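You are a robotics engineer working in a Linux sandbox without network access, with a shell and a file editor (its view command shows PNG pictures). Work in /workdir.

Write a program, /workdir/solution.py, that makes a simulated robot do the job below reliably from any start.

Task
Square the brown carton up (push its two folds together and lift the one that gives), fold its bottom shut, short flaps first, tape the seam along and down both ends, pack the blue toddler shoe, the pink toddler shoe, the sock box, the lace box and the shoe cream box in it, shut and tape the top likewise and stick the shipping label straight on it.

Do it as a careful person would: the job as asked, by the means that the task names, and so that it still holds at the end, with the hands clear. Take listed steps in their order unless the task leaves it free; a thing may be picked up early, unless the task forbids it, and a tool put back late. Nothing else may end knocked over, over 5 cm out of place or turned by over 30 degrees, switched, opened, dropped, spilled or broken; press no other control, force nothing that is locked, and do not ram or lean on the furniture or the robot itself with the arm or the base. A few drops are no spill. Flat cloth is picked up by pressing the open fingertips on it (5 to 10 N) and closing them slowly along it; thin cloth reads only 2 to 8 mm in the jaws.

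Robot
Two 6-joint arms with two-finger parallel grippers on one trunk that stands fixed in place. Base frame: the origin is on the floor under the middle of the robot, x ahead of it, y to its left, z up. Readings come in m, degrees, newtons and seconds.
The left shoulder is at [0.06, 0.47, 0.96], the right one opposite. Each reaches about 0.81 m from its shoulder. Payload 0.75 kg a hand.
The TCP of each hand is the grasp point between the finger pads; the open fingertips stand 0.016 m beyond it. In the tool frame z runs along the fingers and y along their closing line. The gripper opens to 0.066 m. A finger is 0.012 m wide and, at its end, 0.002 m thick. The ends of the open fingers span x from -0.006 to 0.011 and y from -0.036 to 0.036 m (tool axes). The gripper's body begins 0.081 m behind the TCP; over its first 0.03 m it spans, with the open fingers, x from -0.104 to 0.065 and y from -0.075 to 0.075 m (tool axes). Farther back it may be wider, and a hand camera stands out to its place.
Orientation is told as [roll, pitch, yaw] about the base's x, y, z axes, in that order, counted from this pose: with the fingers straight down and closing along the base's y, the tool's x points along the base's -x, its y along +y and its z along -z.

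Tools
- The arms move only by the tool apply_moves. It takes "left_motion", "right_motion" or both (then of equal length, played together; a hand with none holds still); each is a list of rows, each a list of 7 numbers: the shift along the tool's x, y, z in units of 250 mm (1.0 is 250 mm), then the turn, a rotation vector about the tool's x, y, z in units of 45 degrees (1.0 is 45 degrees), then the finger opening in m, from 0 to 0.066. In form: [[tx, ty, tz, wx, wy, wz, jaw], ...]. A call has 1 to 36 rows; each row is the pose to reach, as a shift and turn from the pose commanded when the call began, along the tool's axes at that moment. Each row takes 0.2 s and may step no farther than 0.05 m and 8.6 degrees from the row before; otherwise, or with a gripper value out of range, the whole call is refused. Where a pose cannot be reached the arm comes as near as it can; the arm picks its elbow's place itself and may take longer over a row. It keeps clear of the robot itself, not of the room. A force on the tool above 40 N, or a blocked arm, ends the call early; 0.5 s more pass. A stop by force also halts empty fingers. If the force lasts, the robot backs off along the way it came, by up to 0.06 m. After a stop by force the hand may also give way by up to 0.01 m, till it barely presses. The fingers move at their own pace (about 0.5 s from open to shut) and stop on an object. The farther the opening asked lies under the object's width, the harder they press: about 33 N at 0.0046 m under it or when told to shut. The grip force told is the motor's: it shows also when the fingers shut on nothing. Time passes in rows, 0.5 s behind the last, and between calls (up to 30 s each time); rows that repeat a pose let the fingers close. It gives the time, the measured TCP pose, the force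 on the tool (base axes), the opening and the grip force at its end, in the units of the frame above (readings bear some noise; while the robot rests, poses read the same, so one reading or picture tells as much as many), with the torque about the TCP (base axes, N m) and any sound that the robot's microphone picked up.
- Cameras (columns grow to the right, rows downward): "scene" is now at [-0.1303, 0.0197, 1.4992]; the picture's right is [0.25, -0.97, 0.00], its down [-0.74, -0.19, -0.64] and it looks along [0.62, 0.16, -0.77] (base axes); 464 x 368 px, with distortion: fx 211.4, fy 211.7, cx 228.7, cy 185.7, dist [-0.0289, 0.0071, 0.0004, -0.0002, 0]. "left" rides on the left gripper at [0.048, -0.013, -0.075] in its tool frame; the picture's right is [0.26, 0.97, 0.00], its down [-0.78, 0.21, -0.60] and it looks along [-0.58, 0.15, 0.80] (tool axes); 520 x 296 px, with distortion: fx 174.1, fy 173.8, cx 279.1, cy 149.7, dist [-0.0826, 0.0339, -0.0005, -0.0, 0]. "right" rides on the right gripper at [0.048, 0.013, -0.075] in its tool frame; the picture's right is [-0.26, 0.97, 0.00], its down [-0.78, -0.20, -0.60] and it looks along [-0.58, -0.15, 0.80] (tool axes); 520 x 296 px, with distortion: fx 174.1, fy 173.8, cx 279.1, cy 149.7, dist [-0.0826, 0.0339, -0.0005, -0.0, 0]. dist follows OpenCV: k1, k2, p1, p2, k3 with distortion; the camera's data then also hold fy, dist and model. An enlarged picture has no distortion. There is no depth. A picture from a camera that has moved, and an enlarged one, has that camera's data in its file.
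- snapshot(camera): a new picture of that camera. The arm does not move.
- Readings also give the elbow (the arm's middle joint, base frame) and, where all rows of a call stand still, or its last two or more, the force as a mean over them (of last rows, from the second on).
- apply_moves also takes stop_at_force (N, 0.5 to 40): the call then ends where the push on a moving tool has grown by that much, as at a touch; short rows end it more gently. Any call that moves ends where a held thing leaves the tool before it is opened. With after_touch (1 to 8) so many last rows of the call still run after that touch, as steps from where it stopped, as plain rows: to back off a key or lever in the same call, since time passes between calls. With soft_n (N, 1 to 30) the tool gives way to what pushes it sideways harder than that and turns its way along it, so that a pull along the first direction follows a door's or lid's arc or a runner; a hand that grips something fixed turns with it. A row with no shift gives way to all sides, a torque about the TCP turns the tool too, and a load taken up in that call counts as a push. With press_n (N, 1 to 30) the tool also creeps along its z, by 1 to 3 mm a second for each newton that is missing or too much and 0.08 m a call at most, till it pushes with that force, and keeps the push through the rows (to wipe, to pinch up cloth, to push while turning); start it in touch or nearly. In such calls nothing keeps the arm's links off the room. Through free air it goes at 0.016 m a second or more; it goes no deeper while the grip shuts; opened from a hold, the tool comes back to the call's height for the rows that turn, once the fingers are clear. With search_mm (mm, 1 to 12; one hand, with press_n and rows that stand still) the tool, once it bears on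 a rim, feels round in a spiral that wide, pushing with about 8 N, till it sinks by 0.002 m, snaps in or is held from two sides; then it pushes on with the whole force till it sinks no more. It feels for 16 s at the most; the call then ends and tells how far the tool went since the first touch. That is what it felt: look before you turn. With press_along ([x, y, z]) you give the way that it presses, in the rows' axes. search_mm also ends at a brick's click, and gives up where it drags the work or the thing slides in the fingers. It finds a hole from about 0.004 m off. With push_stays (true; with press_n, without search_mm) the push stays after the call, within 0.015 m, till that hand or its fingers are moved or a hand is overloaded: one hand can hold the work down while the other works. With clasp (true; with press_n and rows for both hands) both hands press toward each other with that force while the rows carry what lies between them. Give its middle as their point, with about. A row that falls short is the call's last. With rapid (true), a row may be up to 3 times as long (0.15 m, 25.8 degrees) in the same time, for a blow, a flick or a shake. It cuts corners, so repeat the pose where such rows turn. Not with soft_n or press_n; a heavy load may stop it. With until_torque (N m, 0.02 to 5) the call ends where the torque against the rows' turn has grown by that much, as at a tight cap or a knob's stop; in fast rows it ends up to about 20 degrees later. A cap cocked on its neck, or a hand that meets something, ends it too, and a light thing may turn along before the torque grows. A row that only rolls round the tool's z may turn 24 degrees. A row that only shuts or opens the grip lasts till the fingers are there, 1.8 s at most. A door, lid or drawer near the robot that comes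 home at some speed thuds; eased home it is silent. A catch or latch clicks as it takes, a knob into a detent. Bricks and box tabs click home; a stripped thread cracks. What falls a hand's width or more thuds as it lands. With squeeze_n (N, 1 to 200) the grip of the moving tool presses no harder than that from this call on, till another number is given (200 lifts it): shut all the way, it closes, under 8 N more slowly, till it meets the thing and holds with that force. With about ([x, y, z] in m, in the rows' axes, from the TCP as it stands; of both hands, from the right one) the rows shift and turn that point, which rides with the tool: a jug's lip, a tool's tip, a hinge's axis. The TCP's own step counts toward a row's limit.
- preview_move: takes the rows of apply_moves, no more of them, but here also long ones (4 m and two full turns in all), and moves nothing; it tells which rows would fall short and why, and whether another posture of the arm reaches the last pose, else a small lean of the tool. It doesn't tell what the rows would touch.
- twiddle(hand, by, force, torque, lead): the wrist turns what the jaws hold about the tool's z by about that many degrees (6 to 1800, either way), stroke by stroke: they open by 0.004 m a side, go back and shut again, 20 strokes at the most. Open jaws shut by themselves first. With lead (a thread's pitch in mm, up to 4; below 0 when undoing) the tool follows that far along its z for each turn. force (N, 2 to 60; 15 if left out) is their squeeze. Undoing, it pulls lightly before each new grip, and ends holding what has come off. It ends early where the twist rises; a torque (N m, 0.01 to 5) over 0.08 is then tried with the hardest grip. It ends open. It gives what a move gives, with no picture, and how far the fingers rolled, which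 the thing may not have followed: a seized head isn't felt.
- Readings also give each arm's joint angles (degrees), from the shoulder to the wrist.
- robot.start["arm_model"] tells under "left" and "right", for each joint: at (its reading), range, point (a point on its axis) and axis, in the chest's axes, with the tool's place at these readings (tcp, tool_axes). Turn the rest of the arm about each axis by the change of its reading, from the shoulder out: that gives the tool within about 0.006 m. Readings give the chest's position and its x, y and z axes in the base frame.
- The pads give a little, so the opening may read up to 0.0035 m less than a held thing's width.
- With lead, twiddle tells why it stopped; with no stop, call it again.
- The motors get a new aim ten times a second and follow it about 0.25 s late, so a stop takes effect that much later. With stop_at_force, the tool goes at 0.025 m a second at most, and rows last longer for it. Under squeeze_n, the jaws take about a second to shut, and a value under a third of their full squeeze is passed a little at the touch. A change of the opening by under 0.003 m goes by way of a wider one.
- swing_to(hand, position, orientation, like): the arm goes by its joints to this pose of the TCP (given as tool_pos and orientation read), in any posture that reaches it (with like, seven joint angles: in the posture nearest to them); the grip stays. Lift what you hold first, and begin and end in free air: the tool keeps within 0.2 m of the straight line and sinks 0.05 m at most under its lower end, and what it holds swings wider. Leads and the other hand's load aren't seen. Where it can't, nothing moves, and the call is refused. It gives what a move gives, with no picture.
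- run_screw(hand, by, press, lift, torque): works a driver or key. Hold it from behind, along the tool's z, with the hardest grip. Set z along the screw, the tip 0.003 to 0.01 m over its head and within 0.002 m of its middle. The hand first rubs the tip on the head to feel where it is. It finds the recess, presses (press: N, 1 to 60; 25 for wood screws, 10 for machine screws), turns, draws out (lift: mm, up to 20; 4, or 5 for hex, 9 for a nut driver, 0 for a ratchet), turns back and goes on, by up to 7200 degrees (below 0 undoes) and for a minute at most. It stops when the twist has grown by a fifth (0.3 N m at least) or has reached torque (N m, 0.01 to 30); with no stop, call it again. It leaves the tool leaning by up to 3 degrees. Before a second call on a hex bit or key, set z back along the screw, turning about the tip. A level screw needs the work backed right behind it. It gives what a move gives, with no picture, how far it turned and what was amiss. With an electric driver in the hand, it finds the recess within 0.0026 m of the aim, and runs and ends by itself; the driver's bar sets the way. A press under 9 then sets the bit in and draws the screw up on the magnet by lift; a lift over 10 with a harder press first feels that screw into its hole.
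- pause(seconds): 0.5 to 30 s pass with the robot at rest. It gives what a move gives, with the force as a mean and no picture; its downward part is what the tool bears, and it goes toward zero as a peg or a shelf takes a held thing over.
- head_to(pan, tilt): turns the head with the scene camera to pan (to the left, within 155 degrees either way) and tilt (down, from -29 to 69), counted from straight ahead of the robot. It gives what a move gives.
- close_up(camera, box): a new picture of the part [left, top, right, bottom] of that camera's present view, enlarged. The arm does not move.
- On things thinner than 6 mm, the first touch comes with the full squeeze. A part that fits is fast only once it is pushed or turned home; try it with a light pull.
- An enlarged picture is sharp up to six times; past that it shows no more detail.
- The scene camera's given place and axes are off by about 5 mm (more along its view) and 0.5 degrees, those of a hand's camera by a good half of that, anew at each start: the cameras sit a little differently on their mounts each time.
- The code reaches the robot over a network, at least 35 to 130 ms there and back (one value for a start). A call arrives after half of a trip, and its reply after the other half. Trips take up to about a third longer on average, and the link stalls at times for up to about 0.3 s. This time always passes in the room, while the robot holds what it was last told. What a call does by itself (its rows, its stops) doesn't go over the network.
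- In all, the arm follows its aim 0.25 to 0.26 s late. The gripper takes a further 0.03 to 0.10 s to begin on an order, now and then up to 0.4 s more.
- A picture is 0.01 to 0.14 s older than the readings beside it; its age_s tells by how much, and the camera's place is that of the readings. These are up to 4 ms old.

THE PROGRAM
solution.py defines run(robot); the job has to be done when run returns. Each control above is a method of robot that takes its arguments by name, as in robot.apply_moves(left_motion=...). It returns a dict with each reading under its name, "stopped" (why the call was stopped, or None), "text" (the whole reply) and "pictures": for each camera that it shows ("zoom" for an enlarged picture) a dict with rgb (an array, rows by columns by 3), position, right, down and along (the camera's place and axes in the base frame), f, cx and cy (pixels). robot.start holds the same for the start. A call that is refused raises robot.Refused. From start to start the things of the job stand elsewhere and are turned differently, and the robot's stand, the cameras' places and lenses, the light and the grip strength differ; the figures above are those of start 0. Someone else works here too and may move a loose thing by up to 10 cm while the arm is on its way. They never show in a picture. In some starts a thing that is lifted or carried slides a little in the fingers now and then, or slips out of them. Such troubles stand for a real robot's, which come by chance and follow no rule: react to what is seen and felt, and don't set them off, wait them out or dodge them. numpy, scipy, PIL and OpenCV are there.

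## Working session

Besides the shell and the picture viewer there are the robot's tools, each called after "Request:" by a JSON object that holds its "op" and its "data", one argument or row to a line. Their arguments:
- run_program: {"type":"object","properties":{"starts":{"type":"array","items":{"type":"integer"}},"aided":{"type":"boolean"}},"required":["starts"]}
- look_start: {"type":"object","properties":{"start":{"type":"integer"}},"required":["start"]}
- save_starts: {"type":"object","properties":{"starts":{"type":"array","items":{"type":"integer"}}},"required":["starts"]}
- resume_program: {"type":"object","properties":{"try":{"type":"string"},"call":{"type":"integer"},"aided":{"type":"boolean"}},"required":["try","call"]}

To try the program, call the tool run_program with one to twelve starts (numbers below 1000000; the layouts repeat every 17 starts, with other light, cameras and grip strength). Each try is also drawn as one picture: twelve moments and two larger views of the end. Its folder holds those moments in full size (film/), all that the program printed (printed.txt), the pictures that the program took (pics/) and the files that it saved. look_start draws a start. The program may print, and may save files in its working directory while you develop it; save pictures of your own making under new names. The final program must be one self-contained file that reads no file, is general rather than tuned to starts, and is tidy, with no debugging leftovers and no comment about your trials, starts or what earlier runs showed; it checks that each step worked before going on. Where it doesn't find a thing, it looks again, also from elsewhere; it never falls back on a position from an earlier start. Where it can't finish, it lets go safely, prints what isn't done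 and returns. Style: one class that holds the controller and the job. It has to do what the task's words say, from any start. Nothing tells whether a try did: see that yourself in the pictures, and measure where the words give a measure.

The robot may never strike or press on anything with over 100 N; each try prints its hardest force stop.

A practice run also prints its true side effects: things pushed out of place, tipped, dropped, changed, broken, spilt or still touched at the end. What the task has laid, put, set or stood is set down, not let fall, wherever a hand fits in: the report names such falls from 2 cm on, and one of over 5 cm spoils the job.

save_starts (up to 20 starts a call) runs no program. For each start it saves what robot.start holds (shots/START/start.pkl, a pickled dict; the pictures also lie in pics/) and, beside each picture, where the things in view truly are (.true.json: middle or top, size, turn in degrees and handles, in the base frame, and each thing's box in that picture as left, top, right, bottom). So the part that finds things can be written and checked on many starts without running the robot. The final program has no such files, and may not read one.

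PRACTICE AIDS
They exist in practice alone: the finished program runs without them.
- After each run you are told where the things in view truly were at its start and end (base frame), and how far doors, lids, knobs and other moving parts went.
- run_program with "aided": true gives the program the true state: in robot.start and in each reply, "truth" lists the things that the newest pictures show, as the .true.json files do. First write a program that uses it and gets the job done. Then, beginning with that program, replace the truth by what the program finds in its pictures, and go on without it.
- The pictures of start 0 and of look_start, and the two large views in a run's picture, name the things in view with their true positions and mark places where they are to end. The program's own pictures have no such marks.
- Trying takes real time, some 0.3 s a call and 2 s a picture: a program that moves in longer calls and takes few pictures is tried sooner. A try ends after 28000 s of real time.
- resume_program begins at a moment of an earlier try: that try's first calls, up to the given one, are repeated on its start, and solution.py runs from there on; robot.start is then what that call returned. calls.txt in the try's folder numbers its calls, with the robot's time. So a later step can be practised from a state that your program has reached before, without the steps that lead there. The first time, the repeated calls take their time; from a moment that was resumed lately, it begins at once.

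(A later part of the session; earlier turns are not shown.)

```bash
cd /workdir; sed -n 860,1310p base.py
```

```text
            if unmoved:
                return last
            self.move(**{hand: self.shifted(hand, 0.1 * Z)})
            self.park(hand)
            unmoved = close(self.find(name), last, 0.01, 6)
        raise RuntimeError(f"the {name} does not stay in place")

    def draw(self, hand, name, top, pull=None):
        """Press on a point on top of a thing that cannot be gripped as it lies, and draw it along or toward easy reach."""
        def on_top(shift, force=0):
            return tip(point + shift, aimed(bearing(point - SHOULDER[hand]), 70), 0.012, -force * Z)

        place = self.places[name]
        point = within(place, *top)
        pull = 0.08 * unit(vec(0.45, 0.42 * SIDE[hand], point[2]) - point if pull is None else pull)
        self.swing(**{hand: on_top(0.18 * Z)})
        self.move(**{hand: [on_top(0.004 * Z), on_top(0 * Z, 7), on_top(pull, 7), on_top(pull), on_top(pull + 0.18 * Z)]}, step=0.012)
        self.places[name] = place._replace(p=place.p + pull)
        self.park(hand)

    # ---- goods ----

    def holding(self, name, place, hold, up=0, jaw=None):
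        """The right hand's pose on a good, for a hold of (heading, pitch, roll) in the good's axes."""
        point = GOODS[name].grip + (-0.008 * cs(hold[0])[0] * name.endswith("box"), 0, up + 0.025 * abs(cs(hold[2])[1]))
        return tip(within(place, *point), place.axes @ turn(X, hold[2]) @ aimed(*hold[:2]), jaw)

    def tightness(self, name, place, hold, others):
        """The cost of how near the open hand comes to other things in this hold."""
        pose = self.holding(name, place, hold)
        return 2500 * max(0, 0.008 - clearance(pose.p + HAND @ pose.axes.T, name, others))

    def awkwardness(self, name, place, hold, others):
        """How far a hold is from the one that suits packing, with a surcharge for a tight fit; inf out of reach."""
        low, high = (reaching("right", self.holding(name, place, hold, up)) for up in (0, 0.14))
        if low is None or high is None or np.abs(low - high).max() > 60 or min(margin(low), margin(high), low[4]) < 9:
            return np.inf
        return abs(hold[1] - (92 if name.endswith("shoe") else 70)) + 1.3 * abs(hold[2]) + self.tightness(name, place, hold, others)

    def best_hold(self, name, place):
        holds = product((0, 180), range(50, 125, 10), range(-30, 31, 10))
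        cost, hold = min((self.awkwardness(name, place, h, self.places) + name.endswith("shoe") * h[0] / 7, h) for h in holds)
        demand(cost < np.inf, f"the {name} is out of reach")
        return cost, hold

    def find_in_reach(self, name):
        """Find a good, rolling it back on its sole or drawing it nearer if need be."""
        for _ in range(5):
            place, thing = self.find(name), self.things[name]
            if thing is not GOODS[name]:
                self.draw("right", name, thing.grip, thing.grip[1] * place.axes[:, 1])
                continue
            with suppress(RuntimeError):
                self.best_hold(name, place)
                return place
            self.draw("right", name, (0.04, 0, 0.04) if name.endswith("shoe") else thing.bodies[0][-1] * Z)
        raise RuntimeError(f"the {name} cannot be gripped as it lies")

    def pick(self, name):
        def go_to(place):
            hold = self.best_hold(name, place)[1]
            self.swing(right=self.holding(name, place, hold, 0.14, 0.066))
            self.move(right=self.holding(name, place, hold, 0.085))

        place = self.approach("right", name, go_to)
        hold = self.best_hold(name, self.places[name])[1]
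        self.move(right=self.holding(name, place, hold), step=0.012)
        self.grip("right", 0)
        demand(0.015 < self.width("right") < 0.064, f"the {name} is not in the fingers")
        self.load = name, place, hold
        self.move(right=self.holding(name, place, hold, 0.13), step=0.015)
        demand(self.width("right") > 0.015, f"the {name} has slipped from the fingers")
        return hold

    def check_hold(self):
        """Make sure that the good is still in the fingers, and that a shoe has not swivelled in them."""
        name, place, hold = self.load
        demand(self.width("right") > 0.015, f"the {name} has slipped from the fingers")
        if name.endswith("shoe"):
            gripped, thing, pivot = self.holding(name, place, hold), GOODS[name], self.tip_of("right")
            view, level = self.look(pivot, 0.3), self.measured("right")[1] @ gripped.axes.T @ place.axes

            def model(x):
                axes = level @ turn(Y, x[3])
                return thing.parts[1:], Place(pivot + x[:3] / 1000 - axes @ thing.grip, axes)

            x = fit(view, model, [vec(0, 0, 0, a) for a in range(-30, 121, 10)], vec(3, 3, 3, 0))
            self.note_hold(view, model, x)
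            demand(abs(x[3]) < 25, f"the {name} has swivelled in the fingers")

    def set_down(self, place, hold, sweep=0):
        """Set the good on the bench; a sweep about its far end brings one that hangs in the fingers level again."""
        name = self.load[0]
        way = [(within(place, sweep * (1 - c), 0, 0.002 + 0.095 * s), place.axes) for c, s in map(cs, (85, 65, 45, 25, 0))]
        self.move(right=self.holding(name, Place(*way[0]), hold, 0.035))
        self.move(right=[self.holding(name, Place(*w), hold) for w in way], step=0.012)
        self.grip("right", 0.066)
        self.load, self.places[name] = None, place
        self.move(right=self.holding(name, place, hold, 0.13))

    def work_room(self):
        """The blocks of bench that the carton and the hands still need before the goods are packed."""
        rooms = [(PACKING, block([-0.11, 0.11], [-0.15, 0.15], [-1, 1])),
                 (Place(PACKING.p, np.eye(3)), block([0, 1], [-0.085, 1], [-1, 1]))]
        if self.box:
            return rooms
        flats = [partway(self.places["flat carton"], self.opening_place(), t) for t in (0, 0.5, 1)]
        needs = block([-0.15, 0.15], [-0.44, 0.3], [-1, 1]), block([-0.09, 0.09], [-0.55, 0], [-1, 1])
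        return [*rooms, *product(flats, needs), (self.racking_place(), block([-0.16, 0.16], [-0.29, 0.3], [-1, 1])),
                (PACKING, block([-0.05, 0.05], [-0.25, 0], [-0.06, 1]))]

    def spots(self, name, hold, view):
        """Bare places out of the way where a good can be set down and taken again, their costs and their footprints."""
        again = (0, 90, 0) if name.endswith("shoe") else (hold[0], 70, 0)
        body, rooms = GOODS[name].bodies[0], self.work_room()
        taken = opened(~among("bench white")[view.kinds] & ~covered(view, self.places), 7)
        bare, places, costs = np.pad(~taken, (0, 1)), [self.places[name]], [np.inf]
        for x, y, yaw in np.random.default_rng(0).uniform((0.26, -0.55, -180), (0.62, 0, 180), (int(2e6 * body[0, 0] ** 2), 3)):
            place = Place(vec(x, y, TABLE), turn(Z, yaw))
            rim = footprint(place, body, 0.015)
            u, v = np.clip(project(view, rim), -1, view.kinds.shape[::-1]).astype(int).T
            if bare[v, u].all() and rim[:, 0].max() < 0.64 and intrusion(name, place, rooms) < -0.012:
                cost = sum(self.awkwardness(name, place, h, {"open carton": PACKING}) for h in ((*hold[:2], 0), again))
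                if cost < np.inf:
                    places.append(place)
                    costs.append(cost + 15 * self.screened(name, place) - 40 * np.linalg.norm(place.p - PACKING.p))
        return places, np.array(costs), np.array([footprint(place, body)[::2] + 0.01 * Z for place in places])

    def plan_room(self, names):
        """Which good to set aside first, and where, so that all of these find room; another one may have to give way."""
        view, chance, plans = self.look(vec(0.42, -0.3, TABLE), 0.9), np.random.default_rng(0), []
        holds = {name: self.best_hold(name, self.places[name])[1] for name in GOODS if name in self.places}
        spots = {name: self.spots(name, hold, view) for name, hold in holds.items()}
        for trial in range(40 * len(names)):
            order = chance.permutation([name for name in holds if name in names or chance.random() < 0.25 * (not self.box)])
            plan, total = dict(self.places), 0
            for name in order:
                places, costs, footprints = spots[name]
                room = clearance(footprints, name, plan)
                costs = costs + np.where(room < 0.012, np.inf, 0.9 / room.clip(0.012, 0.05))
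                best = np.argmin(costs + chance.normal(0, trial % 20, len(costs)))
                total += 40 + costs[best] + self.awkwardness(name, plan[name], holds[name], plan)
                plan[name] = places[best]
            total += sum(self.tightness(name, plan[name], (0, 90, 0), plan) for name in holds)
            plans.append((total, str(order[0]), plan[order[0]]))
        total, name, place = min(plans, key=lambda entry: entry[0])
        return name, place if total < np.inf else None

    def put_aside(self, *names):
        """Make one move toward getting these goods out of the way; tell whether there was room for it."""
        name, goal = self.plan_room(names)
        if not goal:
            return False
        hold = (*self.pick(name)[:2], 0)
        self.swing(right=self.holding(name, goal, hold, 0.13))
        self.check_hold()
        self.set_down(goal, hold)
        self.park("right")
        return True

    def make_room(self):
        self.gun_spot = self.gun_spot or self.find("tape gun")
        for _ in range(9):
            self.find("flat carton")
            crowding = [name for name in GOODS if intrusion(name, self.find_in_reach(name), self.work_room()) > 0]
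            if not crowding or not self.put_aside(*crowding):
                return
        raise RuntimeError("the goods are still in the way")

    def lies_outside(self, name):
        with suppress(RuntimeError):
            return clearance(self.find(name).p[None], name, {"open carton": self.box}) > 0
        return False

    def pack(self, name, roll):
        """Lay a shoe heel first at the near end, or a box at the far end, with the hand rolled toward one side."""
        if not close(self.box, PACKING, 0.035, 10):
            self.slide(PACKING)
        if name in self.brought and not self.lies_outside(name):
            self.places.pop(name, None)
            return
        for other in list(GOODS)[list(GOODS).index(name):]:
            self.find_in_reach(other)
        is_shoe, self.places["open carton"] = name.endswith("shoe"), self.box
        cost, hold = self.best_hold(name, self.places[name])
        if cost > 25 or is_shoe and hold[0]:
            self.put_aside(name)
            self.find(name)
        hold = self.pick(name)
        self.swing(right=tip(vec(0.4, -0.3, 1.05), aimed(30, 85)))
        box = self.find_box(0)
        y, pitch = (-0.066, np.clip(hold[1], 88, 100)) if is_shoe else (0.072, 67)

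        def inside(roll, up, inward=0, aside=0):
            axes, (c, s) = turn(Y, -roll) @ aimed(90, pitch), np.abs(cs(roll))
            z = up - 0.107 + (0.018 * c + 0.027 * s if is_shoe else 0.008 * c + 0.024 * s)
            return tip(within(box, 0.098 * axes[0, 2] + np.sign(roll) * aside, y - np.sign(y) * inward, z), box.axes @ axes)

        self.brought.add(name)
        self.move(right=inside(roll, 0.285 if is_shoe else 0.24, 0.026))
        self.settle("right")
        self.check_hold()
        demand(close(self.find_box(0), box, 0.02, 7), "the carton has been moved")
        for aside in (0, 0.006, -0.006):
            self.move(right=inside(roll, 0.057, 0.009, aside), step=0.014)
            self.move(right=inside(roll, 0, 0, aside), step=0.005)
            short = self.measured("right")[0][2] - self.aim["right"].p[2]
            self.note(f"in {short:.3f}")
            if short < 0.015:
                break
        demand(short < (0.04 if is_shoe else 0.065), f"the {name} does not go in")
        if abs(roll) < 10:
            self.move(right=inside(-6, 0.002), step=0.005)
        self.grip("right", min(0.066, self.width("right") + 0.012))
        self.load = None
        del self.places[name]
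        self.move(right=[self.shifted("right", -0.02 * self.aim["right"].axes[:, 2]), inside(roll, 0.215, 0.026)], step=0.015)
        self.park("right")
        self.note_goods()

    # ---- carton ----
    # A standing carton's place is the middle of its shut top; y runs along the seam, away from the right arm.

    def racking_place(self):
        """Where the left fold is to lie while the carton is squared, clear of the tape gun."""
        return Place(vec(0.39, np.clip(self.gun_spot.p[1] - 0.26, 0.1, 0.22), TABLE), np.eye(3))

    def opening_place(self):
        """The nearest place of the flat carton where it can rise past the deck and the soft arms can push hard on it."""
        def give(hand, pose):
            q = reaching(hand, pose)
            return np.inf if q is None else np.linalg.norm(forward(hand, q + lag(hand, q, 0, pose))[0] - pose.p)

        fold = self.places["flat carton"]
        best = Place(vec(0.34, within(fold, 0, -0.1, 0)[1] + 0.1, TABLE), np.eye(3))
        places = (partway(fold, best, t) for t in np.linspace(0, 1, 21))
        return next((p for p in places if max(give(*hold) for hold in self.on_folds(p, 0, 30).items()) < 0.054
                     and abs(heading(p)) < 6 and both_folds(p)[:, 0].min() > 0.337), best)

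    def on_folds(self, fold, angle, force=0, out=0, up=0):
        """The fingertips on both folds, with the short walls raised by an angle; past square the left fold is lifted.

        The right fingertips are pitched so that their corners meet the middle of a fold that lies flat.
        A fold that already gapes is at no sure height, so they reach down past it."""
        (c, s), tilt, pitch = cs(angle), turn(X, max(0, angle - 93) / 2), min(74, 128 - angle)
        first = (54, 62, 46)[self.tries % 3]
        slope = np.interp(angle, (4, 17, 60, 100, 137), (74, 74, 88, 88, 65) if self.gaping else (first, 38, 48, 56, 52))
        left = tilt @ (0, 0.262 + out, self.floor["left"] + 0.011 * cs(pitch)[0])
        right = tilt @ (0, -0.163 * c - out, self.floor["right"] + 0.0065 + 0.162 * s)
        right[2] -= self.gaping * np.interp(angle, (0, 5, 60, 100), (0, 0.012, 0.012, 0))
        edge, down = vec(self.off_middle, -0.258, up), min(force / 5, 2.5) * (angle == up == 0) * Z
        return {"left": tip(within(fold, *edge + left), fold.axes @ tilt @ aimed(-90, pitch), 0.044,
                            force * fold.axes @ (0, -0.9, -0.15) - down),
                "right": tip(within(fold, *edge + right), fold.axes @ aimed(90, slope), 0.044,
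                             force * fold.axes @ unit(left - right + 0.02 * max(0, 1 - angle / 30) * Z) - down)}

    def move_folds(self, *way, step=0.006):
        self.move(**together([self.on_folds(*w) for w in way]), step=step)

    def resting(self, hand, force):
        """Whether the hand bears down on something with this force."""
        return self.reading[hand + "_wrist_force"][2] > force

    def take_folds(self):
        """Feel for the bench on both sides of the flat carton, and skim the fingertips over it up to the folds."""
        def height(hand):
            return self.floor[hand] + (self.measured(hand)[0] - self.aim[hand].p)[2]

        last, self.floor = self.places["flat carton"], dict.fromkeys(HANDS, 0.007)
        self.off_middle = np.clip(0.32 - both_folds(last)[1, 0], 0, 0.07)
        self.move_folds((last, 0, 0, 0.014, 0.025), step=0.025)
        self.settle(*HANDS)
        fold = self.places["flat carton"] = follow(self.look(within(last, 0, -0.21, 0), 0.7), FLAT, last)
        demand(close(fold, last, 0.03, 10), "the carton has been moved")
        self.move_folds((fold, 0, 0, 0.014, 0.02))
        for _ in range(10):
            self.move_folds((fold, 0, 0, 0.014))
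            aloft = [h for h in HANDS if not self.resting(h, 8)]
            if not aloft:
                break
            self.floor.update({h: self.floor[h] - 0.002 for h in aloft})
        ground = {h: height(h) for h in HANDS}
        self.floor = dict(ground)
        self.note(f"floor {np.round(list(self.floor.values()), 4)}")
        self.move_folds((fold, 0, 0, 0.014, 0.005))
        for force, out in ((0, 0.011), (0, 0.007), (0, 0.003), (1, 0), (3, 0), (6, 0), (9, 0), (13, 0)):
            self.move_folds((fold, 0, force, out))
            for h in HANDS:
                if self.resting(h, 8):
                    self.floor[h] += 0.001 * sum(self.resting(h, f) for f in (11, 17, 23))
                else:
                    self.floor[h] -= np.clip(height(h) - ground[h] - 0.002, 0, 0.0015)
        self.note(f"taken {np.round(list(self.floor.values()), 4)}")
        return fold

    def open_folds(self):
        """Push the folds of the flat carton together and lift the right one until the short walls are half up."""
        self.swing(**self.on_folds(self.places["flat carton"], 0, 0, 0.014, 0.12))
        fold, goal = self.take_folds(), self.opening_place()
        for tolerance in (0.009, 0.014):
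            if np.abs(both_folds(fold) - both_folds(goal))[:, 0].max() < tolerance:
                break
            way = [(partway(fold, goal, t), 0, 9, 0, 0.005) for t in np.linspace(0, 1, 5)]
            self.move_folds(*way, (goal, 0, 0, 0.014, 0.005), step=0.01)
            self.places["flat carton"] = goal
            fold = self.take_folds()
        self.move_folds(*[(fold, *w) for w in ((0, 22), (2, 28), (9, 30), (17, 29), (25, 24), (33, 17), (42, 9))])
        self.note("opened")
        slack = (self.measured("left")[0] - self.aim["left"].p - self.measured("right")[0] + self.aim["right"].p) @ fold.axes[:, 1]
        if slack > 0.012:
            self.move_folds((fold, 20, 9), (fold, 0, 7, 0, 0.003))
        demand(-0.018 < slack <= 0.012, "the folds do not give")

    def square_up(self):
        """Open the carton and go well past square, since the board springs back."""
        self.park(*HANDS)
        goal, angle = self.racking_place(), 0
        if self.tries:
            with suppress(RuntimeError):
                angle = 87 + self.find_tube()[1]
        self.gaping = 4.5 < angle < 52
        if angle <= 4.5:
            self.make_room()
            self.open_folds()
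        else:
            fold = self.places["flat carton"]
            self.swing(**self.on_folds(fold, angle, 0, 0.025, 0.12))
            self.move_folds((fold, angle, 0, 0.025, 0.003), step=0.015)
            self.move_folds((fold, angle), (fold, angle, 6), (fold, max(angle, 20), np.interp(angle, (5, 20), (18, 8))),
                            (fold, max(angle, 42), 9))
            self.note("again")
        angle = max(angle, 42)
        self.move_folds(*[(partway(self.places["flat carton"], goal, t), angle, 7, 0, 0.005) for t in np.linspace(0, 1, 5)], step=0.012)
        self.places["flat carton"] = goal
        self.note("moved")
        self.move_folds(*[(goal, a, 6, 0, 0.002) for a in (*np.linspace(angle, 93, 4), 102, 111, 120, 130)], (goal, 137, 7), step=0.012)
        self.note("racked")
        self.call("pause", seconds=15)
        self.move_folds((goal, 125, 2), (goal, 110, 1), (goal, 93), step=0.012)
        self.move_folds((goal, 85, 0, 0.004), (goal, 85, 0, 0.04, 0.03), (goal, 80, 0, 0.07, 0.2), step=0.015)
        self.note("squared")
        demand(self.find_tube()[1] > -13, "the carton is not square")

    def stand_up(self):
        """Pinch the bottom's short flaps and stand the carton on its other end."""
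        if self.box:
            return
        fold, rack = self.find_tube()
        start, goal = lying(fold, rack), Place(vec(0.345, 0.03, UPENDED.p[2]), turn(Z, -8))

        def pinch(t, jaw, out=0, up=0):
            place, (c, s) = partway(start, goal, t), cs(90 * t)
            place.p[2] = TABLE + 0.0885 * c + 0.198 * s + up
            return {h: tip(within(place, 0.045, 0.127 * g + 0.045 * cs(rack)[1], 0.05 + out),
                           place.axes @ aimed(0, 112), jaw) for h, g in SIDE.items()}

        self.swing(**pinch(0, 0.06, 0.05, 0.13))
        self.move(**together([pinch(0, 0.06, 0.05), pinch(0, 0.06)]), step=0.015)
        self.move(**pinch(0, 0))
        self.note("pinch")
        demand(min(map(self.width, HANDS)) > 0.001, "a flap is not in the fingers")
        way = [pinch(t, 0, up=0.02) for t in np.linspace(0, 1, 10)]
        self.carrying = True
        self.move(**together(way[:7]), step=0.02, spin=5)
        self.box = goal
        self.move(**together(way[7:]), step=0.02, spin=5)
        self.move(**pinch(1, 0, up=-0.003), step=0.006)
        self.note("stood")
        self.carrying = False
        self.move(**pinch(1, 0.05))
        self.move(**pinch(1, 0.05, 0.06))

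    def slide(self, goal):
        """Draw the open carton to another place by its upright short flaps."""
        def pinch(place, up, jaw):
            return {h: tip(within(place, 0, 0.131 * g, 0.048 + up), place.axes @ turn(X, -8 * g) @ DOWN, jaw)
                    for h, g in SIDE.items()}

        for _ in range(3):
            self.park(*HANDS)
            box = self.find_box(0)
            if close(box, goal, 0.015, 4.5):
                return
            self.swing(**pinch(box, 0.07, 0.05))
            for way in ([(box, 0, 0.05)], [(box, 0, 0)], [(partway(box, goal, i / 6), 0.003, 0) for i in range(7)],
                        [(goal, 0, 0.04)], [(goal, 0.07, 0.04)]):
                self.move(**together([pinch(*w) for w in way]), step=0.014)
            self.box = goal
        raise RuntimeError("the carton does not follow the hands")

    def turn_over(self):
        """Clasp the carton by its ends, roll it upright in the air and set it down for packing."""
        if self.box.p[2] < 0.9:
            return
        box = self.find_box(90)
        start, goal = Place(box.p - 0.068 * Z, box.axes), Place(PACKING.p - 0.047 * Z, PACKING.axes)
        aloft = Place(vec(0.365, 0.08, 1.0), UPENDED.axes)

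        def clasp(place, roll, pitch, force=0, out=0, up=0):
            right = place.axes @ aimed(90, pitch) @ turn(Z, roll)
            left = place.axes @ aimed(-72, pitch) @ turn(Z, 270 - roll)
            return {"right": Pose(within(place, 0, -0.13 - out, up) - right @ FINGERTIP, right, 0.066, force * place.axes[:, 1]),
                    "left": Pose(within(place, 0, 0.131 + out, up) - left @ FINGERTIP, left, 0, -force * place.axes[:, 1])}

        ready = clasp(start, 180, 36, 0, 0.04, 0.11)
        self.swing(left=ready["left"])
        self.swing(right=ready["right"], bend=-1)
        self.move(**clasp(start, 180, 36, 0, 0.02))
        self.move(**together([clasp(start, 180, 36), clasp(start, 180, 36, 11)]), step=0.005)
        self.move(**clasp(start, 180, 30, 11, up=0.05), step=0.015)
        self.move(**clasp(aloft, 180, 0, 11), step=0.015)
        self.note(f"apart {np.linalg.norm(self.tip_of('left') - self.tip_of('right')):.3f}")
        demand(np.linalg.norm(self.tip_of("left") - self.tip_of("right")) > 0.235, "the carton is not between the hands")
        self.carrying = True
        self.move(**together([clasp(aloft, r, 0, 11) for r in range(150, -1, -30)]), step=0.015)
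        self.box = PACKING
        self.note("rolled")
        self.move(**together([clasp(goal, 0, 30, 11, up=0.05), clasp(goal, 0, 34, 11)]), step=0.012)
        self.note("down")
        self.carrying = False
        self.move(**together([clasp(goal, 0, 34), clasp(goal, 0, 34, 0, 0.012, 0.03), clasp(goal, 0, 34, 0, 0.05, 0.2)]), step=0.012)

    # ---- flaps ----

    def on_short_flap(self, box, out, x, angle, reach, force=0, up=0):
        """A point on the flap of the end that faces out, folded by an angle, and the push on it there."""
        c, s = cs(angle)
        normal = c * out + s * Z
        point = 0.127 * out + vec(x, 0, up - 0.0053) + reach * (c * Z - s * out) + 0.003 * normal
        return within(box, *point), -force * box.axes @ normal

    def on_short_flaps(self, box, *fold):
        touches = {h: self.on_short_flap(box, g * Y, 0.009 * (1 - g), *fold) for h, g in SIDE.items()}
        return {h: tip(point, box.axes @ aimed(-90 * SIDE[h], 50) @ turn(Z, -90), 0, push) for h, (point, push) in touches.items()}

    def astride_corner(self, box, roll, *fold):
        """The left hand with one finger on the far short flap and the other outside the left long flap."""
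        point, push = self.on_short_flap(box, Y, -0.055, *fold)
        axes = box.axes @ aimed(-92, 33) @ turn(Z, -roll)
        return Pose(point - axes @ (0.004, 0.036, 0.016), axes, 0.066, push + np.clip(roll / 7 - 7, 0, 5) * box.axes[:, 0])

    def on_long_flap(self, hand, x, z, inward=0, down=0):
        g = SIDE[hand]
        axes = aimed(-70, 40) if hand == "left" else self.box.axes @ aimed(130, 40)
        return tip(within(self.box, -g * x, 0.066 + 0.008 * g, z), axes, 0, self.box.axes @ (g * inward, 0, -down))

    def fold_long_flaps(self, *hands):
        def on_flaps(*touch):
            return {h: self.on_long_flap(h, *touch) for h in hands}

        def behind():
```

```bash
cd /workdir; sed -n 1310,1760p base.py
```

```text
        def behind():
            return max(np.linalg.norm(self.measured(h)[0] - self.aim[h].p) for h in hands)

        force = 7 if self.flaps[1] < 20 and hands == ("right",) else 3
        self.swing(**on_flaps(0.125, 0.13))
        self.move(**on_flaps(0.125, 0.072))
        self.move(**together([on_flaps(*w) for w in ((0.09, 0.072), (0.08, 0.07, force), (0.045, 0.06, force, 2))]), step=0.008)
        self.note("level")
        if behind() > 0.015 and force > 3:
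            self.move(**on_flaps(0.04, 0.06, 12, 2), step=0.008, hold=2)
        self.move(**together([on_flaps(*w) for w in ((0.03, 0.046, force - 2, 4), (0.025, 0.028, 2, 7), (0.027, 0, 0, 16))]), step=0.008)
        self.note("long")
        demand(behind() < 0.025, "a long flap does not go down")

    def spread_long_flaps(self):
        """Bend both long flaps outward; one that leans in bars the short ones."""
        def astride(angles, reach, jaw):
            return {h: tip(within(self.box, *turn(Y, -g * a) @ Z * reach - 0.0885 * g * X),
                           self.box.axes @ turn(Y, -g * np.clip(a, 14, 32)) @ aimed(90, 90 + 15 * g), jaw)
                    for (h, g), a in zip(SIDE.items(), angles)}

        leaning = -self.flaps[[3, 1]].clip(-10, 10)
        self.swing(**astride((0, 0), 0.14, 0.05))
        self.move(**together([astride(leaning, 0.09, 0.05), astride(leaning, 0.05, 0.05), astride((0, 0), 0.05, 0.014),
                              astride((48, 48), 0.05, 0.014)]), step=0.012)
        self.call("pause", seconds=5)
        self.move(**together([astride((5, 5), 0.05, 0.03), astride((5, 5), 0.14, 0.03)]), step=0.012)
        self.park(*HANDS)
        self.find_box(self.flaps)

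    def fold_all_flaps(self):
        if self.tries in (1, 3) or max(self.flaps[1], self.flaps[3] - 5) > 5.5:
            self.spread_long_flaps()
        box = self.box
        arc = ((0, 0.058, 0), (30, 0.058, 2), (60, 0.05, 4), (80, 0.045, 5), (104, 0.04, 6))
        clear = self.on_short_flaps(box, 90, 0.01, 0, 0.12)
        self.swing(**self.on_short_flaps(box, -20, 0.06, 0, 0.06))
        self.move(**self.on_short_flaps(box, -20, 0.06))
        self.move(**together([self.on_short_flaps(box, *a) for a in arc]), step=0.008)
        self.note("shorts")
        self.move(clear["left"])
        self.swing(left=self.astride_corner(box, 35, 30, 0.03, 0, 0.09))
        self.move(self.astride_corner(box, 35, 30, 0.03))
        self.move([self.astride_corner(box, 35, *a) for a in ((55, 0.03, 2), (80, 0.029, 6), (100, 0.028, 17))], step=0.008)
        self.note("astride")
        self.move([self.astride_corner(box, roll, 100, 0.028, 20) for roll in (50, 65, 80, 95, 108)])
        self.note("rolled")
        self.move(right=clear["right"])
        box = self.find_box((95, 0, 90, 50))
        self.fold_long_flaps("right")
        self.move([self.astride_corner(box, roll, 90, *w) for roll, *w in ((85, 0.028, 4), (65, 0.028, 0, 0.006), (65, -0.05, 0, 0.04))],
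                  step=0.012)
        self.move(self.shifted("left", 0.09 * Z))
        self.note("out")
        self.find_box((90, 90, 90, 30))
        self.fold_long_flaps("left")

    def shut(self):
        """Fold the flaps that are not yet down, the short ones first, and leave the right hand astride the seam."""
        self.park(*HANDS)
        self.find_box(0, (50, 0, 50, 0), (80, 35, 80, 35), 90)
        if self.flaps[1::2].min() > 20:
            self.fold_long_flaps(*HANDS)
        elif self.flaps[[0, 2, 3]].min() > 35:
            self.fold_long_flaps("left")
            self.fold_long_flaps("right")
        else:
            self.fold_all_flaps()
        level = self.aim["right"].axes
        rolled = level @ turn(Z, 14)
        self.move(right=[*[self.shifted("right", jaw / 2 * rolled[:, 1], axes=rolled, jaw=jaw, push=-9 * Z) for jaw in np.linspace(0, 0.066, 9)],
                         self.shifted("right", 0.033 * level[:, 1], push=-9 * Z, jaw=0.066),
                         self.shifted("right", 0.033 * level[:, 1], push=-21 * Z, jaw=0.066)])
        self.move([self.on_long_flap("left", x, z) for x, z in ((0.035, 0.02), (0.1, 0.12))])
        self.note("held")

    # ---- tape ----

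    def gun_tilted(self, gun, angle, back, up=0, borne=0.7):
        """The left hand's pose with the gun's handle raised by an angle over its nose on the bench."""
        axes, (c, s) = gun.axes @ turn(Y, angle), cs(angle)
        grip = within(gun, *GUN_GRIP) + (0.2 * s + 0.019 * (c - 1) + up) * Z - back * gun.axes[:, 0]
        tool = axes @ self.held.axes.T
        return Pose(grip + axes @ (GUN_ROLLER - GUN_GRIP) - tool @ self.held.p, tool, 0, borne * GUN_WEIGHT)

    def gun_at(self, y, z, lean, push=(0, 0), x=0, yaw=0, cant=14):
        """The left hand's pose that puts the roller there, with the gun leaning along the seam.

        The gun is canted so that a push on the roller's rim runs through the fingers and does not swivel it."""
        gun = self.box.axes @ turn(Z, yaw) @ turn(X, -lean) @ turn(Y, -cant) @ np.column_stack([-Z, -Y, -X])
        axes = gun @ self.held.axes.T
        push = self.box.axes @ (0, *push)
        return eased("left", Pose(within(self.box, x, y, z) - axes @ self.held.p, axes, 0, push + GUN_WEIGHT,
                                  np.cross(axes @ self.held.p, push + 1.5 * Z)), self.held.p)

    def roller(self):
        """Where the roller has got to, in the carton's axes."""
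        return (within(Place(*self.measured("left")), *self.held.p) - self.box.p) @ self.box.axes

    def find_roller(self):
        """Look how the gun sits in the fingers."""
        self.settle("left")
        p, axes = self.measured("left")
        pivot, last = p + axes @ within(self.held, *GUN_GRIP - GUN_ROLLER), axes @ self.held.axes
        view = self.look(pivot - last @ GUN_GRIP, 0.42)

        def model(x):
            turned = last @ Rot.from_rotvec(x[3:] / 2, degrees=True).as_matrix()
            return GUN, Place(pivot + last @ x[:3] / 1000 - turned @ GUN_GRIP, turned)

        x = fit(view, model, [vec(0, 0, 0, 0, a, 0) for a in (-30, 0, 30)], vec(2, 20, 6, 2, 0.3, 2))
        demand(convincing(view, *model(x)), "the tape gun is not in the fingers")
        gun = model(x * (1, 0, 1, 0, 1, 0))[1]
        self.held = Place(axes.T @ (within(gun, *GUN_ROLLER) - p), axes.T @ gun.axes)

    def grip_gun(self, grip, slant):
        def over(gun, up):
            return Pose(within(gun, *grip) + up * Z, gun.axes @ slant, 0.054)

        def go_to(gun):
            self.swing(left=over(gun, 0.22))
            self.move(over(gun, 0.05))

        gun = self.approach("left", "tape gun", go_to)
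        self.move(over(gun, 0), step=0.01)
        self.grip("left", 0)
        demand(0.018 < self.width("left") < 0.027, "the tape gun's handle is not in the fingers")
        self.gun_home, self.places["tape gun"] = self.gun_home or gun, gun
        return gun

    def slide_gun(self, goal):
        """Draw the gun over the bench to a place, by a quarter turn at a time, unless it lies there."""
        def twist(slant):
            postures = [reaching("left", eased("left", Pose(within(place, *grip), place.axes @ slant))) for place in way]
            return max(np.inf if q is None else abs(q[5]) for q in postures)

        for _ in range(7):
            self.park("left")
            gun, grip = self.find("tape gun"), self.things["tape gun"].grip
            angle, handle = angle_between(gun.axes, goal.axes), within(gun, *grip)
            if np.linalg.norm(gun.p - goal.p) < 0.025 and angle < 7:
                return
            if handle[0] < 0.25 or handle[1] < 0.34 or np.linalg.norm(handle - SHOULDER["left"]) > 0.63:
                self.draw("left", "tape gun", (0.035, 0, 0.026))
                continue
            way = [Place(partway(gun, goal, min(1, 2 * t)).p, partway(gun, goal, t * t * 95 / max(95, angle)).axes)
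                   for t in np.linspace(0, 1, 7)]
            slant = min(DOWN, turn(Z, 180) @ DOWN, key=twist)
            self.grip_gun(grip, slant)
            self.move([Pose(within(place, *grip) + 0.002 * Z, place.axes @ slant) for place in way[1:]], step=0.012, spin=4)
            self.places["tape gun"] = way[-1]
            self.grip("left", 0.054)
            self.move(self.shifted("left", 0.15 * Z))
        raise RuntimeError("the tape gun does not follow the hand")

    def right_gun(self):
        """Tip a gun that has fallen on its other side back over its nose, letting its handle swivel in a light grip."""
        self.park("left")
        self.find("tape gun")
        if self.things["tape gun"] is THINGS["tape gun"]:
            return
        grip, length = vec(-0.11, 0.018, -0.004), 0.258
        self.slide_gun(Place(vec(0.49, min(0.56, self.gun_spot.p[1]), 0.769), turn(Z, 180)))
        gun = self.grip_gun(grip, turn(Z, 180) @ DOWN)
        nose = within(gun, *grip + 0.27 * length * X)
        self.move([self.aim["left"]._replace(p=nose + gun.axes @ (-length * c, 0, length * s)) for c, s in map(cs, range(70, 181, 10))],
                  step=0.012, squeeze_n=11)
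        self.grip("left", 0.054, squeeze_n=200)
        self.move(self.shifted("left", 0.15 * Z))
        self.park("left")
        self.find("tape gun")
        demand(self.things["tape gun"] is THINGS["tape gun"], "the tape gun lies on the wrong side")

    def put_gun_back(self):
        self.right_gun()
        self.slide_gun(self.gun_home)

    def fetch_gun(self):
        """Take the gun backhanded; for that its nose has to point well to the left of the arm."""
        self.right_gun()
        spot = np.maximum(self.gun_spot.p, 0.42 * X)
        self.slide_gun(Place(spot, turn(Z, bearing(spot - SHOULDER["left"]) + 22)))
        gun = self.grip_gun(GUN_GRIP, GUN_SLANT)
        self.held = Place(GUN_SLANT.T @ (GUN_ROLLER - GUN_GRIP), GUN_SLANT.T)
        way = ((15, 0.01), (30, 0.02), (45, 0.03), (58, 0.04), (70, 0.047), (70, 0.047, 0.05))
        self.move([self.gun_tilted(gun, *w) for w in way], step=0.015)

    def lay_gun_down(self):
        """Set the nose on the bench and lower the handle, swivelling the gun back to how it was gripped."""
        if not self.held:
            return
        gun = self.places["tape gun"]
        self.move(self.shifted("left", max(0, 0.07 - self.roller()[2]) * Z, push=GUN_WEIGHT, twist=0 * X))
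        self.roll(GUN_ROUND[0], step=0.025)
        self.find_roller()
        if self.joints("left")[4] < 0:
            self.move(self.shifted("left", 0.08 * Z))
            self.swing(left=self.aim["left"], bend=1)
        self.move(self.gun_tilted(gun, 70, 0.047, 0.05, 1))
        way = [self.gun_tilted(gun, *w) for w in ((62, 0.03, 0.02), (62, 0.03, 0.004), (50, 0.07, 0.004), (38, 0.1, 0.004), (25, 0.1, 0.004))]
        self.held = Place(GUN_SLANT.T @ self.held.axes.T @ self.held.p, GUN_SLANT.T)
        self.move(way + [self.gun_tilted(gun, 12, 0, 0.004), self.gun_tilted(gun, 0, 0, 0.002, 0)], step=0.015)
        self.held = None
        self.grip("left", 0.054)
        self.move(left=self.shifted("left", 0.25 * Z))

    def roll(self, *way, step=0.007):
        """Take the roller along a way; tell what was heard."""
        before = len(self.heard)
        self.move([self.gun_at(*w) for w in way], step=step, spin=4 if step < 0.01 else 5.5)
        return self.heard[before:]

    def tape_near_end(self):
        """Roll up the near end and over its edge, harder or farther to a side till tape is heard to unroll all the way."""
        def up_to(z, push, out=0):
            heard = self.roll((-0.141 - out, z, -9, (push, 0), x, -7, 3), step=0.025 if out else 0.007)
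            self.note_push(push)
            return "rip" in heard

        for push, x in ((7.5, -0.004), (8.5, 0), (7.5, 0.016), (9, -0.018), (11, -0.004)):
            self.roll(GUN_ROUND[0], (0.165, 0.035, 28), step=0.025)
            self.find_roller()
            self.roll(*GUN_ROUND, step=0.025)
            up_to(0.04, 0, 0.024)
            up_to(-0.051, 0, 0.013)
            if up_to(-0.048, push) | up_to(-0.03, push) and up_to(-0.011, push) | up_to(0.007, push):
                edge = ((-0.138, 0.04, 0), (-0.112, 0.036, 0), (-0.112, 0.024, 0), (-0.112, 0.016, 8.5), (-0.112, 0.036, 0))
                if "snap" not in self.roll(*[(y, z, -15, (0, -force), x + 0.002) for y, z, force in edge]):
                    self.heard = ""
                    return x + 0.002
            else:
                up_to(self.roller()[2], 0, 0.015)
            up_to(0.04, 0, 0.024)
            self.roll(*GUN_ROUND[::-1], step=0.025)
            self.find_box(90)
        raise RuntimeError("the tape does not stick")

    def press_on(self, way, push, x):
        """Roll through (y, z, lean), again a little to either side where no tape unrolls; tell where the seam was found."""
        def landing(point):
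            return (*point + 2 * back, (0, 0), x), (*point + back, (0, 0), x), (*point, push, x)

        back = np.r_[-0.008 * unit(push), 0]
        self.roll(*landing(way[0]))
        for last, point in zip(way, way[1:]):
            demand("snap" not in self.heard, "the tape has parted")
            heard = self.roll((*point, push, x))
            for aside in (0.012, -0.024, 0.034):
                if "rip" not in heard:
                    self.note(f"seek {x:.3f}", self.box)
                    self.roll(landing(point)[0], landing(last)[0])
                    x += aside
                    heard = self.roll(*landing(last), (*point, 1.15 * vec(*push), x))
            demand("rip" in heard, "the tape has left the seam")
        self.note("end", self.box)
        return x

    def lay_strip(self):
        """Tape up the near end, along the seam and down the far end, and cut the tape off there."""
        self.roll(GUN_ROUND[0], step=0.025)
        self.find_box(90)
        x = self.press_on([vec(-0.099, 0.016, -15), vec(-0.072, 0.016, -18)], (0, -8.5), self.tape_near_end())
        aside = tip(within(self.box, 0.062, 0, 0.02), self.box.axes @ aimed(140, 40), 0)
        self.move(right=[self.shifted("right", 0.02 * Z, push=0 * Z), aside, aside._replace(p=aside.p - 0.02 * Z, push=-19 * Z)])
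        x = self.press_on(np.linspace((-0.074, 0.016, 0), (0.12, 0.016, 22), 6), (0, -8.5), x)
        self.roll((0.128, 0.028, 22, (0, 0), x), (0.163, 0.025, 25))
        self.find_roller()
        self.roll((0.165, 0.015, 60), (0.162, -0.005, 88), step=0.012)
        x = self.press_on([vec(0.144, -0.013, 91), vec(0.144, -0.052, 91)], (-5.5, 0), 0.005)
        self.roll((0.144, -0.05, 45, (-4.5, 0), x), (0.146, -0.047, 30, (-4.5, 0), x), step=0.012)
        self.roll((0.17, -0.045, 30), (0.18, 0.07, 25), step=0.025)
        demand("snap" in self.heard, "the tape is not cut off")

    def check_strip(self):
        """Look at the seam from above, and at both ends from the hands."""
        self.park(*HANDS)
        box = self.find_box(90)
        marks = [redness(self.look(box.p, 0.4), box, block([0], np.linspace(-0.11, 0.11, 12), [0]))]
        self.swing(**{h: tip(within(box, 0, 0.22 * g, 0.03), box.axes @ aimed(-90 * g, 68), 0.066) for h, g in SIDE.items()})
        for hand, g in SIDE.items():
            view = self.look(within(box, 0, 0.128 * g, -0.04), 0.2, hand)
            marks.append(redness(view, box, block([0], [0.128 * g], [-0.02, -0.03, -0.04])))
        self.park(*HANDS)
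        self.note(f"strip {[(100 * m).round() for m in marks]}")
        demand(np.concatenate(marks).min() > 0.05, "the strip of tape has a gap")

    def seal(self):
        self.lay_gun_down()
        if not self.strip_laid:
            self.shut()
            self.fetch_gun()
            self.lay_strip()
            self.strip_laid = True
            self.move(right=self.shifted("right", 0.1 * Z, push=0 * Z))
            self.lay_gun_down()
        self.strip_laid = False
        self.check_strip()

    # ---- label ----

    def draw_aside(self):
        """Press on the taped carton and draw it away from the label's feeder."""
        def on_top(place, up, force=0):
            return tip(place.p + up * Z, place.axes @ aimed(90, 55), 0.066, -force * Z)

        for _ in range(3):
            self.park(*HANDS)
            box = self.find_box(90)
            if close(box, LABELLING, 0.025, 15):
                return
            self.swing(right=on_top(box, 0.08))
            self.move(right=[on_top(box, 0.004), on_top(box, 0.004, 14), on_top(LABELLING, 0.004, 14), on_top(LABELLING, 0.06)],
                      step=0.012)
            self.box = LABELLING
        raise RuntimeError("the carton does not follow the hand")

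    def label_spot(self):
        """The label's place: along the middle of the nearer long flap."""
        return Place(within(self.box, -0.0435, 0, 0), self.box.axes @ turn(Z, -90))

    def dab(self, label, x, y, up, force=0):
        return tip(within(label, x, y, up), self.box.axes @ aimed(100, 50), 0, -force * Z)

    def stick_label(self):
        """Pinch the label's free end, peel it off, lay its far end on the carton and hold that down while letting go."""
        def pinch(place, x, z, pitch, jaw=0):
            return tip(within(place, x, 0, z), place.axes @ aimed(0, pitch) @ turn(Z, -90), jaw)

        def go_to(label):
            self.swing(left=pinch(label, -0.08, 0.14, 10, 0.03), bend=-1)
            self.move(pinch(label, -0.08, 0, 30, 0.03))

        def on_feeder(x):
            return FEEDER, nudged(Place(rough.p + x[3] * Z / 1000, rough.axes), x)

        def in_hand(x):
            return drooping(14, 19 + x[3]), nudged(Place(spot.p + 0.075 * Z, spot.axes), x)

        self.find("label")
        self.find_box(90)
        rough, spot = self.approach("left", "label", go_to), self.label_spot()
        label = on_feeder(fit(self.look(rough.p, 0.3, "left"), on_feeder, [vec(-z, 0, 0, z) for z in (-8, 0, 8)]).clip(-20, 20))[1]
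        self.move([pinch(label, -0.075, 0.002, 30, 0.03), pinch(label, -0.042, 0.002, 30, 0.03)], step=0.008)
        self.grip("left", 0)
        self.move([pinch(label, -0.06, 0.02, 30), pinch(label, -0.1, 0.05, 25), pinch(label, -0.14, 0.15, 10)], step=0.01)
        self.move([pinch(spot, -0.15, 0.12, 10), pinch(spot, -0.045, 0.1, 10), pinch(spot, -0.044, 0.072, 14)])
        self.settle("left")
        view = self.look(spot.p + 0.05 * Z, 0.3)
        off = fit(view, in_hand, [np.zeros(4)])
        self.note_label(view, spot, in_hand(off)[1])
        demand(convincing(view, *in_hand(off), 0.3), "the label is not in the fingers")
        over = nudged(spot, off.clip(-3, 3) - off)
        self.move([pinch(over, -0.044, 0.07, 14), pinch(over, -0.042, 0.03, 28), pinch(over, -0.042, 0.015, 35)], step=0.008)
        self.swing(right=self.dab(spot, 0.035, 0, 0.1))
        self.move(right=[self.dab(spot, 0.035, 0, 0.01), self.dab(spot, 0.035, 0, 0.004, 8)], step=0.012)
        self.grip("left", 0.014)
        self.move([pinch(over, -0.08, 0.018, 35, 0.014), pinch(over, -0.14, 0.08, 35, 0.014)], step=0.008)
        self.move(right=self.dab(spot, 0.035, 0, 0.04))

    def press_label(self):
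        """Dab the label down all over, since rubbing would drag the carton along."""
        self.park("left")
        spot = self.label_spot()
        self.swing(right=self.dab(spot, 0.045, 0, 0.05))
        for y, x in product((0, -0.026, 0.026), (0.045, 0.015, -0.015, -0.045)):
            self.move(right=[self.dab(spot, x, y, *touch) for touch in ((0.025,), (0.004,), (0.004, 8))], step=0.012)
            self.move(right=self.dab(spot, x, y, 0.025))
        self.park("right")
        view = self.look(spot.p, 0.3)
        seen = follow(view, LABEL, spot)
        self.note_label(view, spot, seen)
        demand(convincing(view, LABEL, seen, 0.3) and close(seen, spot, 0.03, 10), "the label does not lie straight on the top")

    # ---- the job ----

    def let_go(self):
        """After a mishap, set down what the hands hold and take them out of the way."""
        def lower():
            room = min(lowest(h, self.joints(h)) for h in HANDS) - TABLE
            self.move(**{h: self.shifted(h, -room * Z) for h in HANDS}, stop_at_force=20)

        def put_back():
            if self.load:
                self.fallen.add(self.load[0])
                self.move(right=self.shifted("right", max(0, 1.07 - self.aim["right"].p[2]) * Z))
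                self.swing(right=self.holding(*self.load, 0.28))
                self.set_down(*self.load[1:], 0.095)

        def free():
            return HANDS[1:] if self.held else HANDS

        def release(up):
            self.move(**{h: self.shifted(h, up * Z, jaw=min(0.066, self.width(h) + 0.015), push=0 * X) for h in free()},
                      squeeze_n=200)

        clear = [lambda: release(0), lambda: release(0.13), lambda: self.park(*free())]
        for action in [lower] * self.carrying + [put_back, *clear] + [self.lay_gun_down, *clear] * bool(self.held):
            if self.held and self.width("left") < 0.015:
                self.fallen.add("tape gun")
                self.held = None
            if self.load and self.width("right") < 0.015:
                self.fallen.add(self.load[0])
                self.load = None
            with suppress(RuntimeError, self.robot.Refused):
                action()
        self.carrying, self.load = False, None

    def steps(self):
        """What is to be done, in order: (words, method, arguments)."""
        return [("check the cameras and arms", self.calibrate),
                ("make room on the bench", self.make_room),
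                ("square the carton up", self.square_up),
                ("stand it on end", self.stand_up),
                ("set it ready for taping", self.slide, UPENDED),
                ("shut and tape its bottom", self.seal),
                ("turn it upright", self.turn_over),
                ("set it ready for packing", self.slide, PACKING),
                *[(f"pack the {name}", self.pack, name, roll) for name, roll in zip(GOODS, (22, -22, -30, 4, 30))],
                ("set the carton ready for taping", self.slide, CLOSING),
                ("shut and tape its top", self.seal),
                ("put the tape gun back", self.put_gun_back),
                ("draw the carton aside", self.draw_aside),
                ("stick the label on", self.stick_label),
                ("press the label down", self.press_label)]

    def attempt(self, words, method, *arguments):
        """Try a step a few times; tell whether it worked."""
        for self.tries in range(6):
            try:
                method(*arguments)
                return True
            except (RuntimeError, self.robot.Refused) as trouble:
                print(f"Could not {words}: {trouble}")
                self.let_go()
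        return False

    def run(self):
        steps = self.steps()
        while steps and self.attempt(*steps[0]):
            del steps[0]
        print("Not done: " + ", ".join(step[0] for step in steps) if steps else "The carton is packed, taped and labelled.")


def run(robot):
    Packer(robot).run()
```

```bash
cd /workdir; cat sol_all.py; echo ------; cat solution.py; echo ------; cat build.py; echo -----; cat sm; echo ----; cat lg
```

```text
import sys
sys.path.insert(0,'/workdir')
from dev import *
def run(robot): job(robot,retry=True)
------
import sys
sys.path.insert(0,'/workdir')
from dev import *
def shoes(b,*L):
    for n in GOODS: b.find(n)
    def one(a):
        name,g=a
        topple(b,name,g); tt(b,name); c=vec(*b.truth[TN[name]]['centre']); b.look(c,0.3)
        b.swing(right=Pose(vec(*c[:2],1.0),aimed(bearing(c-SHOULDER['right']),50)@turn(Z,150),0.066)); b.look(c,0.3,'right'); b.park('right')
        b.find(name); tt(b,name); b.find_in_reach(name); tt(b,name)
    for a in L: guarded(one)(a)
def gun(b,cant,yaw):
    b.gun_spot=b.find('tape gun'); b.box=CLOSING
    b.fetch_gun(); b.roll(GUN_ROUND[0],step=0.025); b.box=Place(vec(0.56,b.gun_spot.p[1],0.79),turn(Z,yaw))
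    b.roll((0,0.1,5,(0,0),0,0,cant),(0,0,5,(0,0),0,0,cant),step=0.025); b.grip('left',0.066); b.move(b.shifted('left',0.15*Z-0.05*b.aim['left'].axes[:,2])); b.grip('left',0); b.let_go(); tt(b,'tape gun')
    for _ in range(2):
        guarded(lambda _:b.put_gun_back())(0); b.let_go(); tt(b,'tape gun')
        if b.reading['time_s']>190: break
def folds(b):
    b.make_room(); mf=b.move_folds
    class L(Log):
        def move_folds(s,*way,**k):
            if len(way)!=7 or way[0][1:]!=(0,22): return Log.move_folds(s,*way,**k)
            f=way[0][0]
            for w in [(f,0,13),(f,0,17),*way[:2],(f,4,29),(f,6.5,29),way[2],(f,13,30),*way[3:]]:
                Log.move_folds(s,w); s.at(s.tip_of('right'),0.11,'right'); s.note(str(w[1:]))
    b.__class__=L; b.open_folds()
def run(robot):
    s=int(os.getcwd().split('start')[1]); B,P='blue shoe','pink shoe'
    f={112:folds,118:lambda b:shoes(b,(B,1),(P,1)),109:lambda b:shoes(b,(B,1),(P,1)),110:lambda b:gun(b,30,-15),114:lambda b:gun(b,30,-15)}[s]
    job(robot,1,0,before=quick,extra=f)
------
# base.py -> final.py (notes stripped)
import re
t=''.join(l for l in open('base.py') if not re.match(r'\s*self\.note',l))
open('final.py','w').write(t); compile(t,'final','exec')
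print(len(t.split('\n')),'lines; longest',max(map(len,t.split('\n'))))
-----
#!/bin/bash
# sm RUN [pattern]: troubles of each start, plus lines that match
for d in runs/$1_start*; do echo "--${d#*start}"; grep -E "^== |Could not|STOP|${2:-^ERR}" $d/log.txt | sed 's/tilt90 //; s/ [lrfb]-\?[0-9]\+//g; s/ w4[0-9]//g' | cut -c1-120 | awk '/^==/{h=$2;next}{print h": "$0}'; done
----
#!/bin/bash
# lg RUN[_startS] [lines]
for d in /workdir/runs/$( [[ $1 == *_* ]] && echo $1 || printf '%03d*' $1); do echo $(basename $d); sed '/roller/s/ box\[.* L e/ e/' $d/log.txt | cut -c1-450 | tail -${2:-60}; done
```

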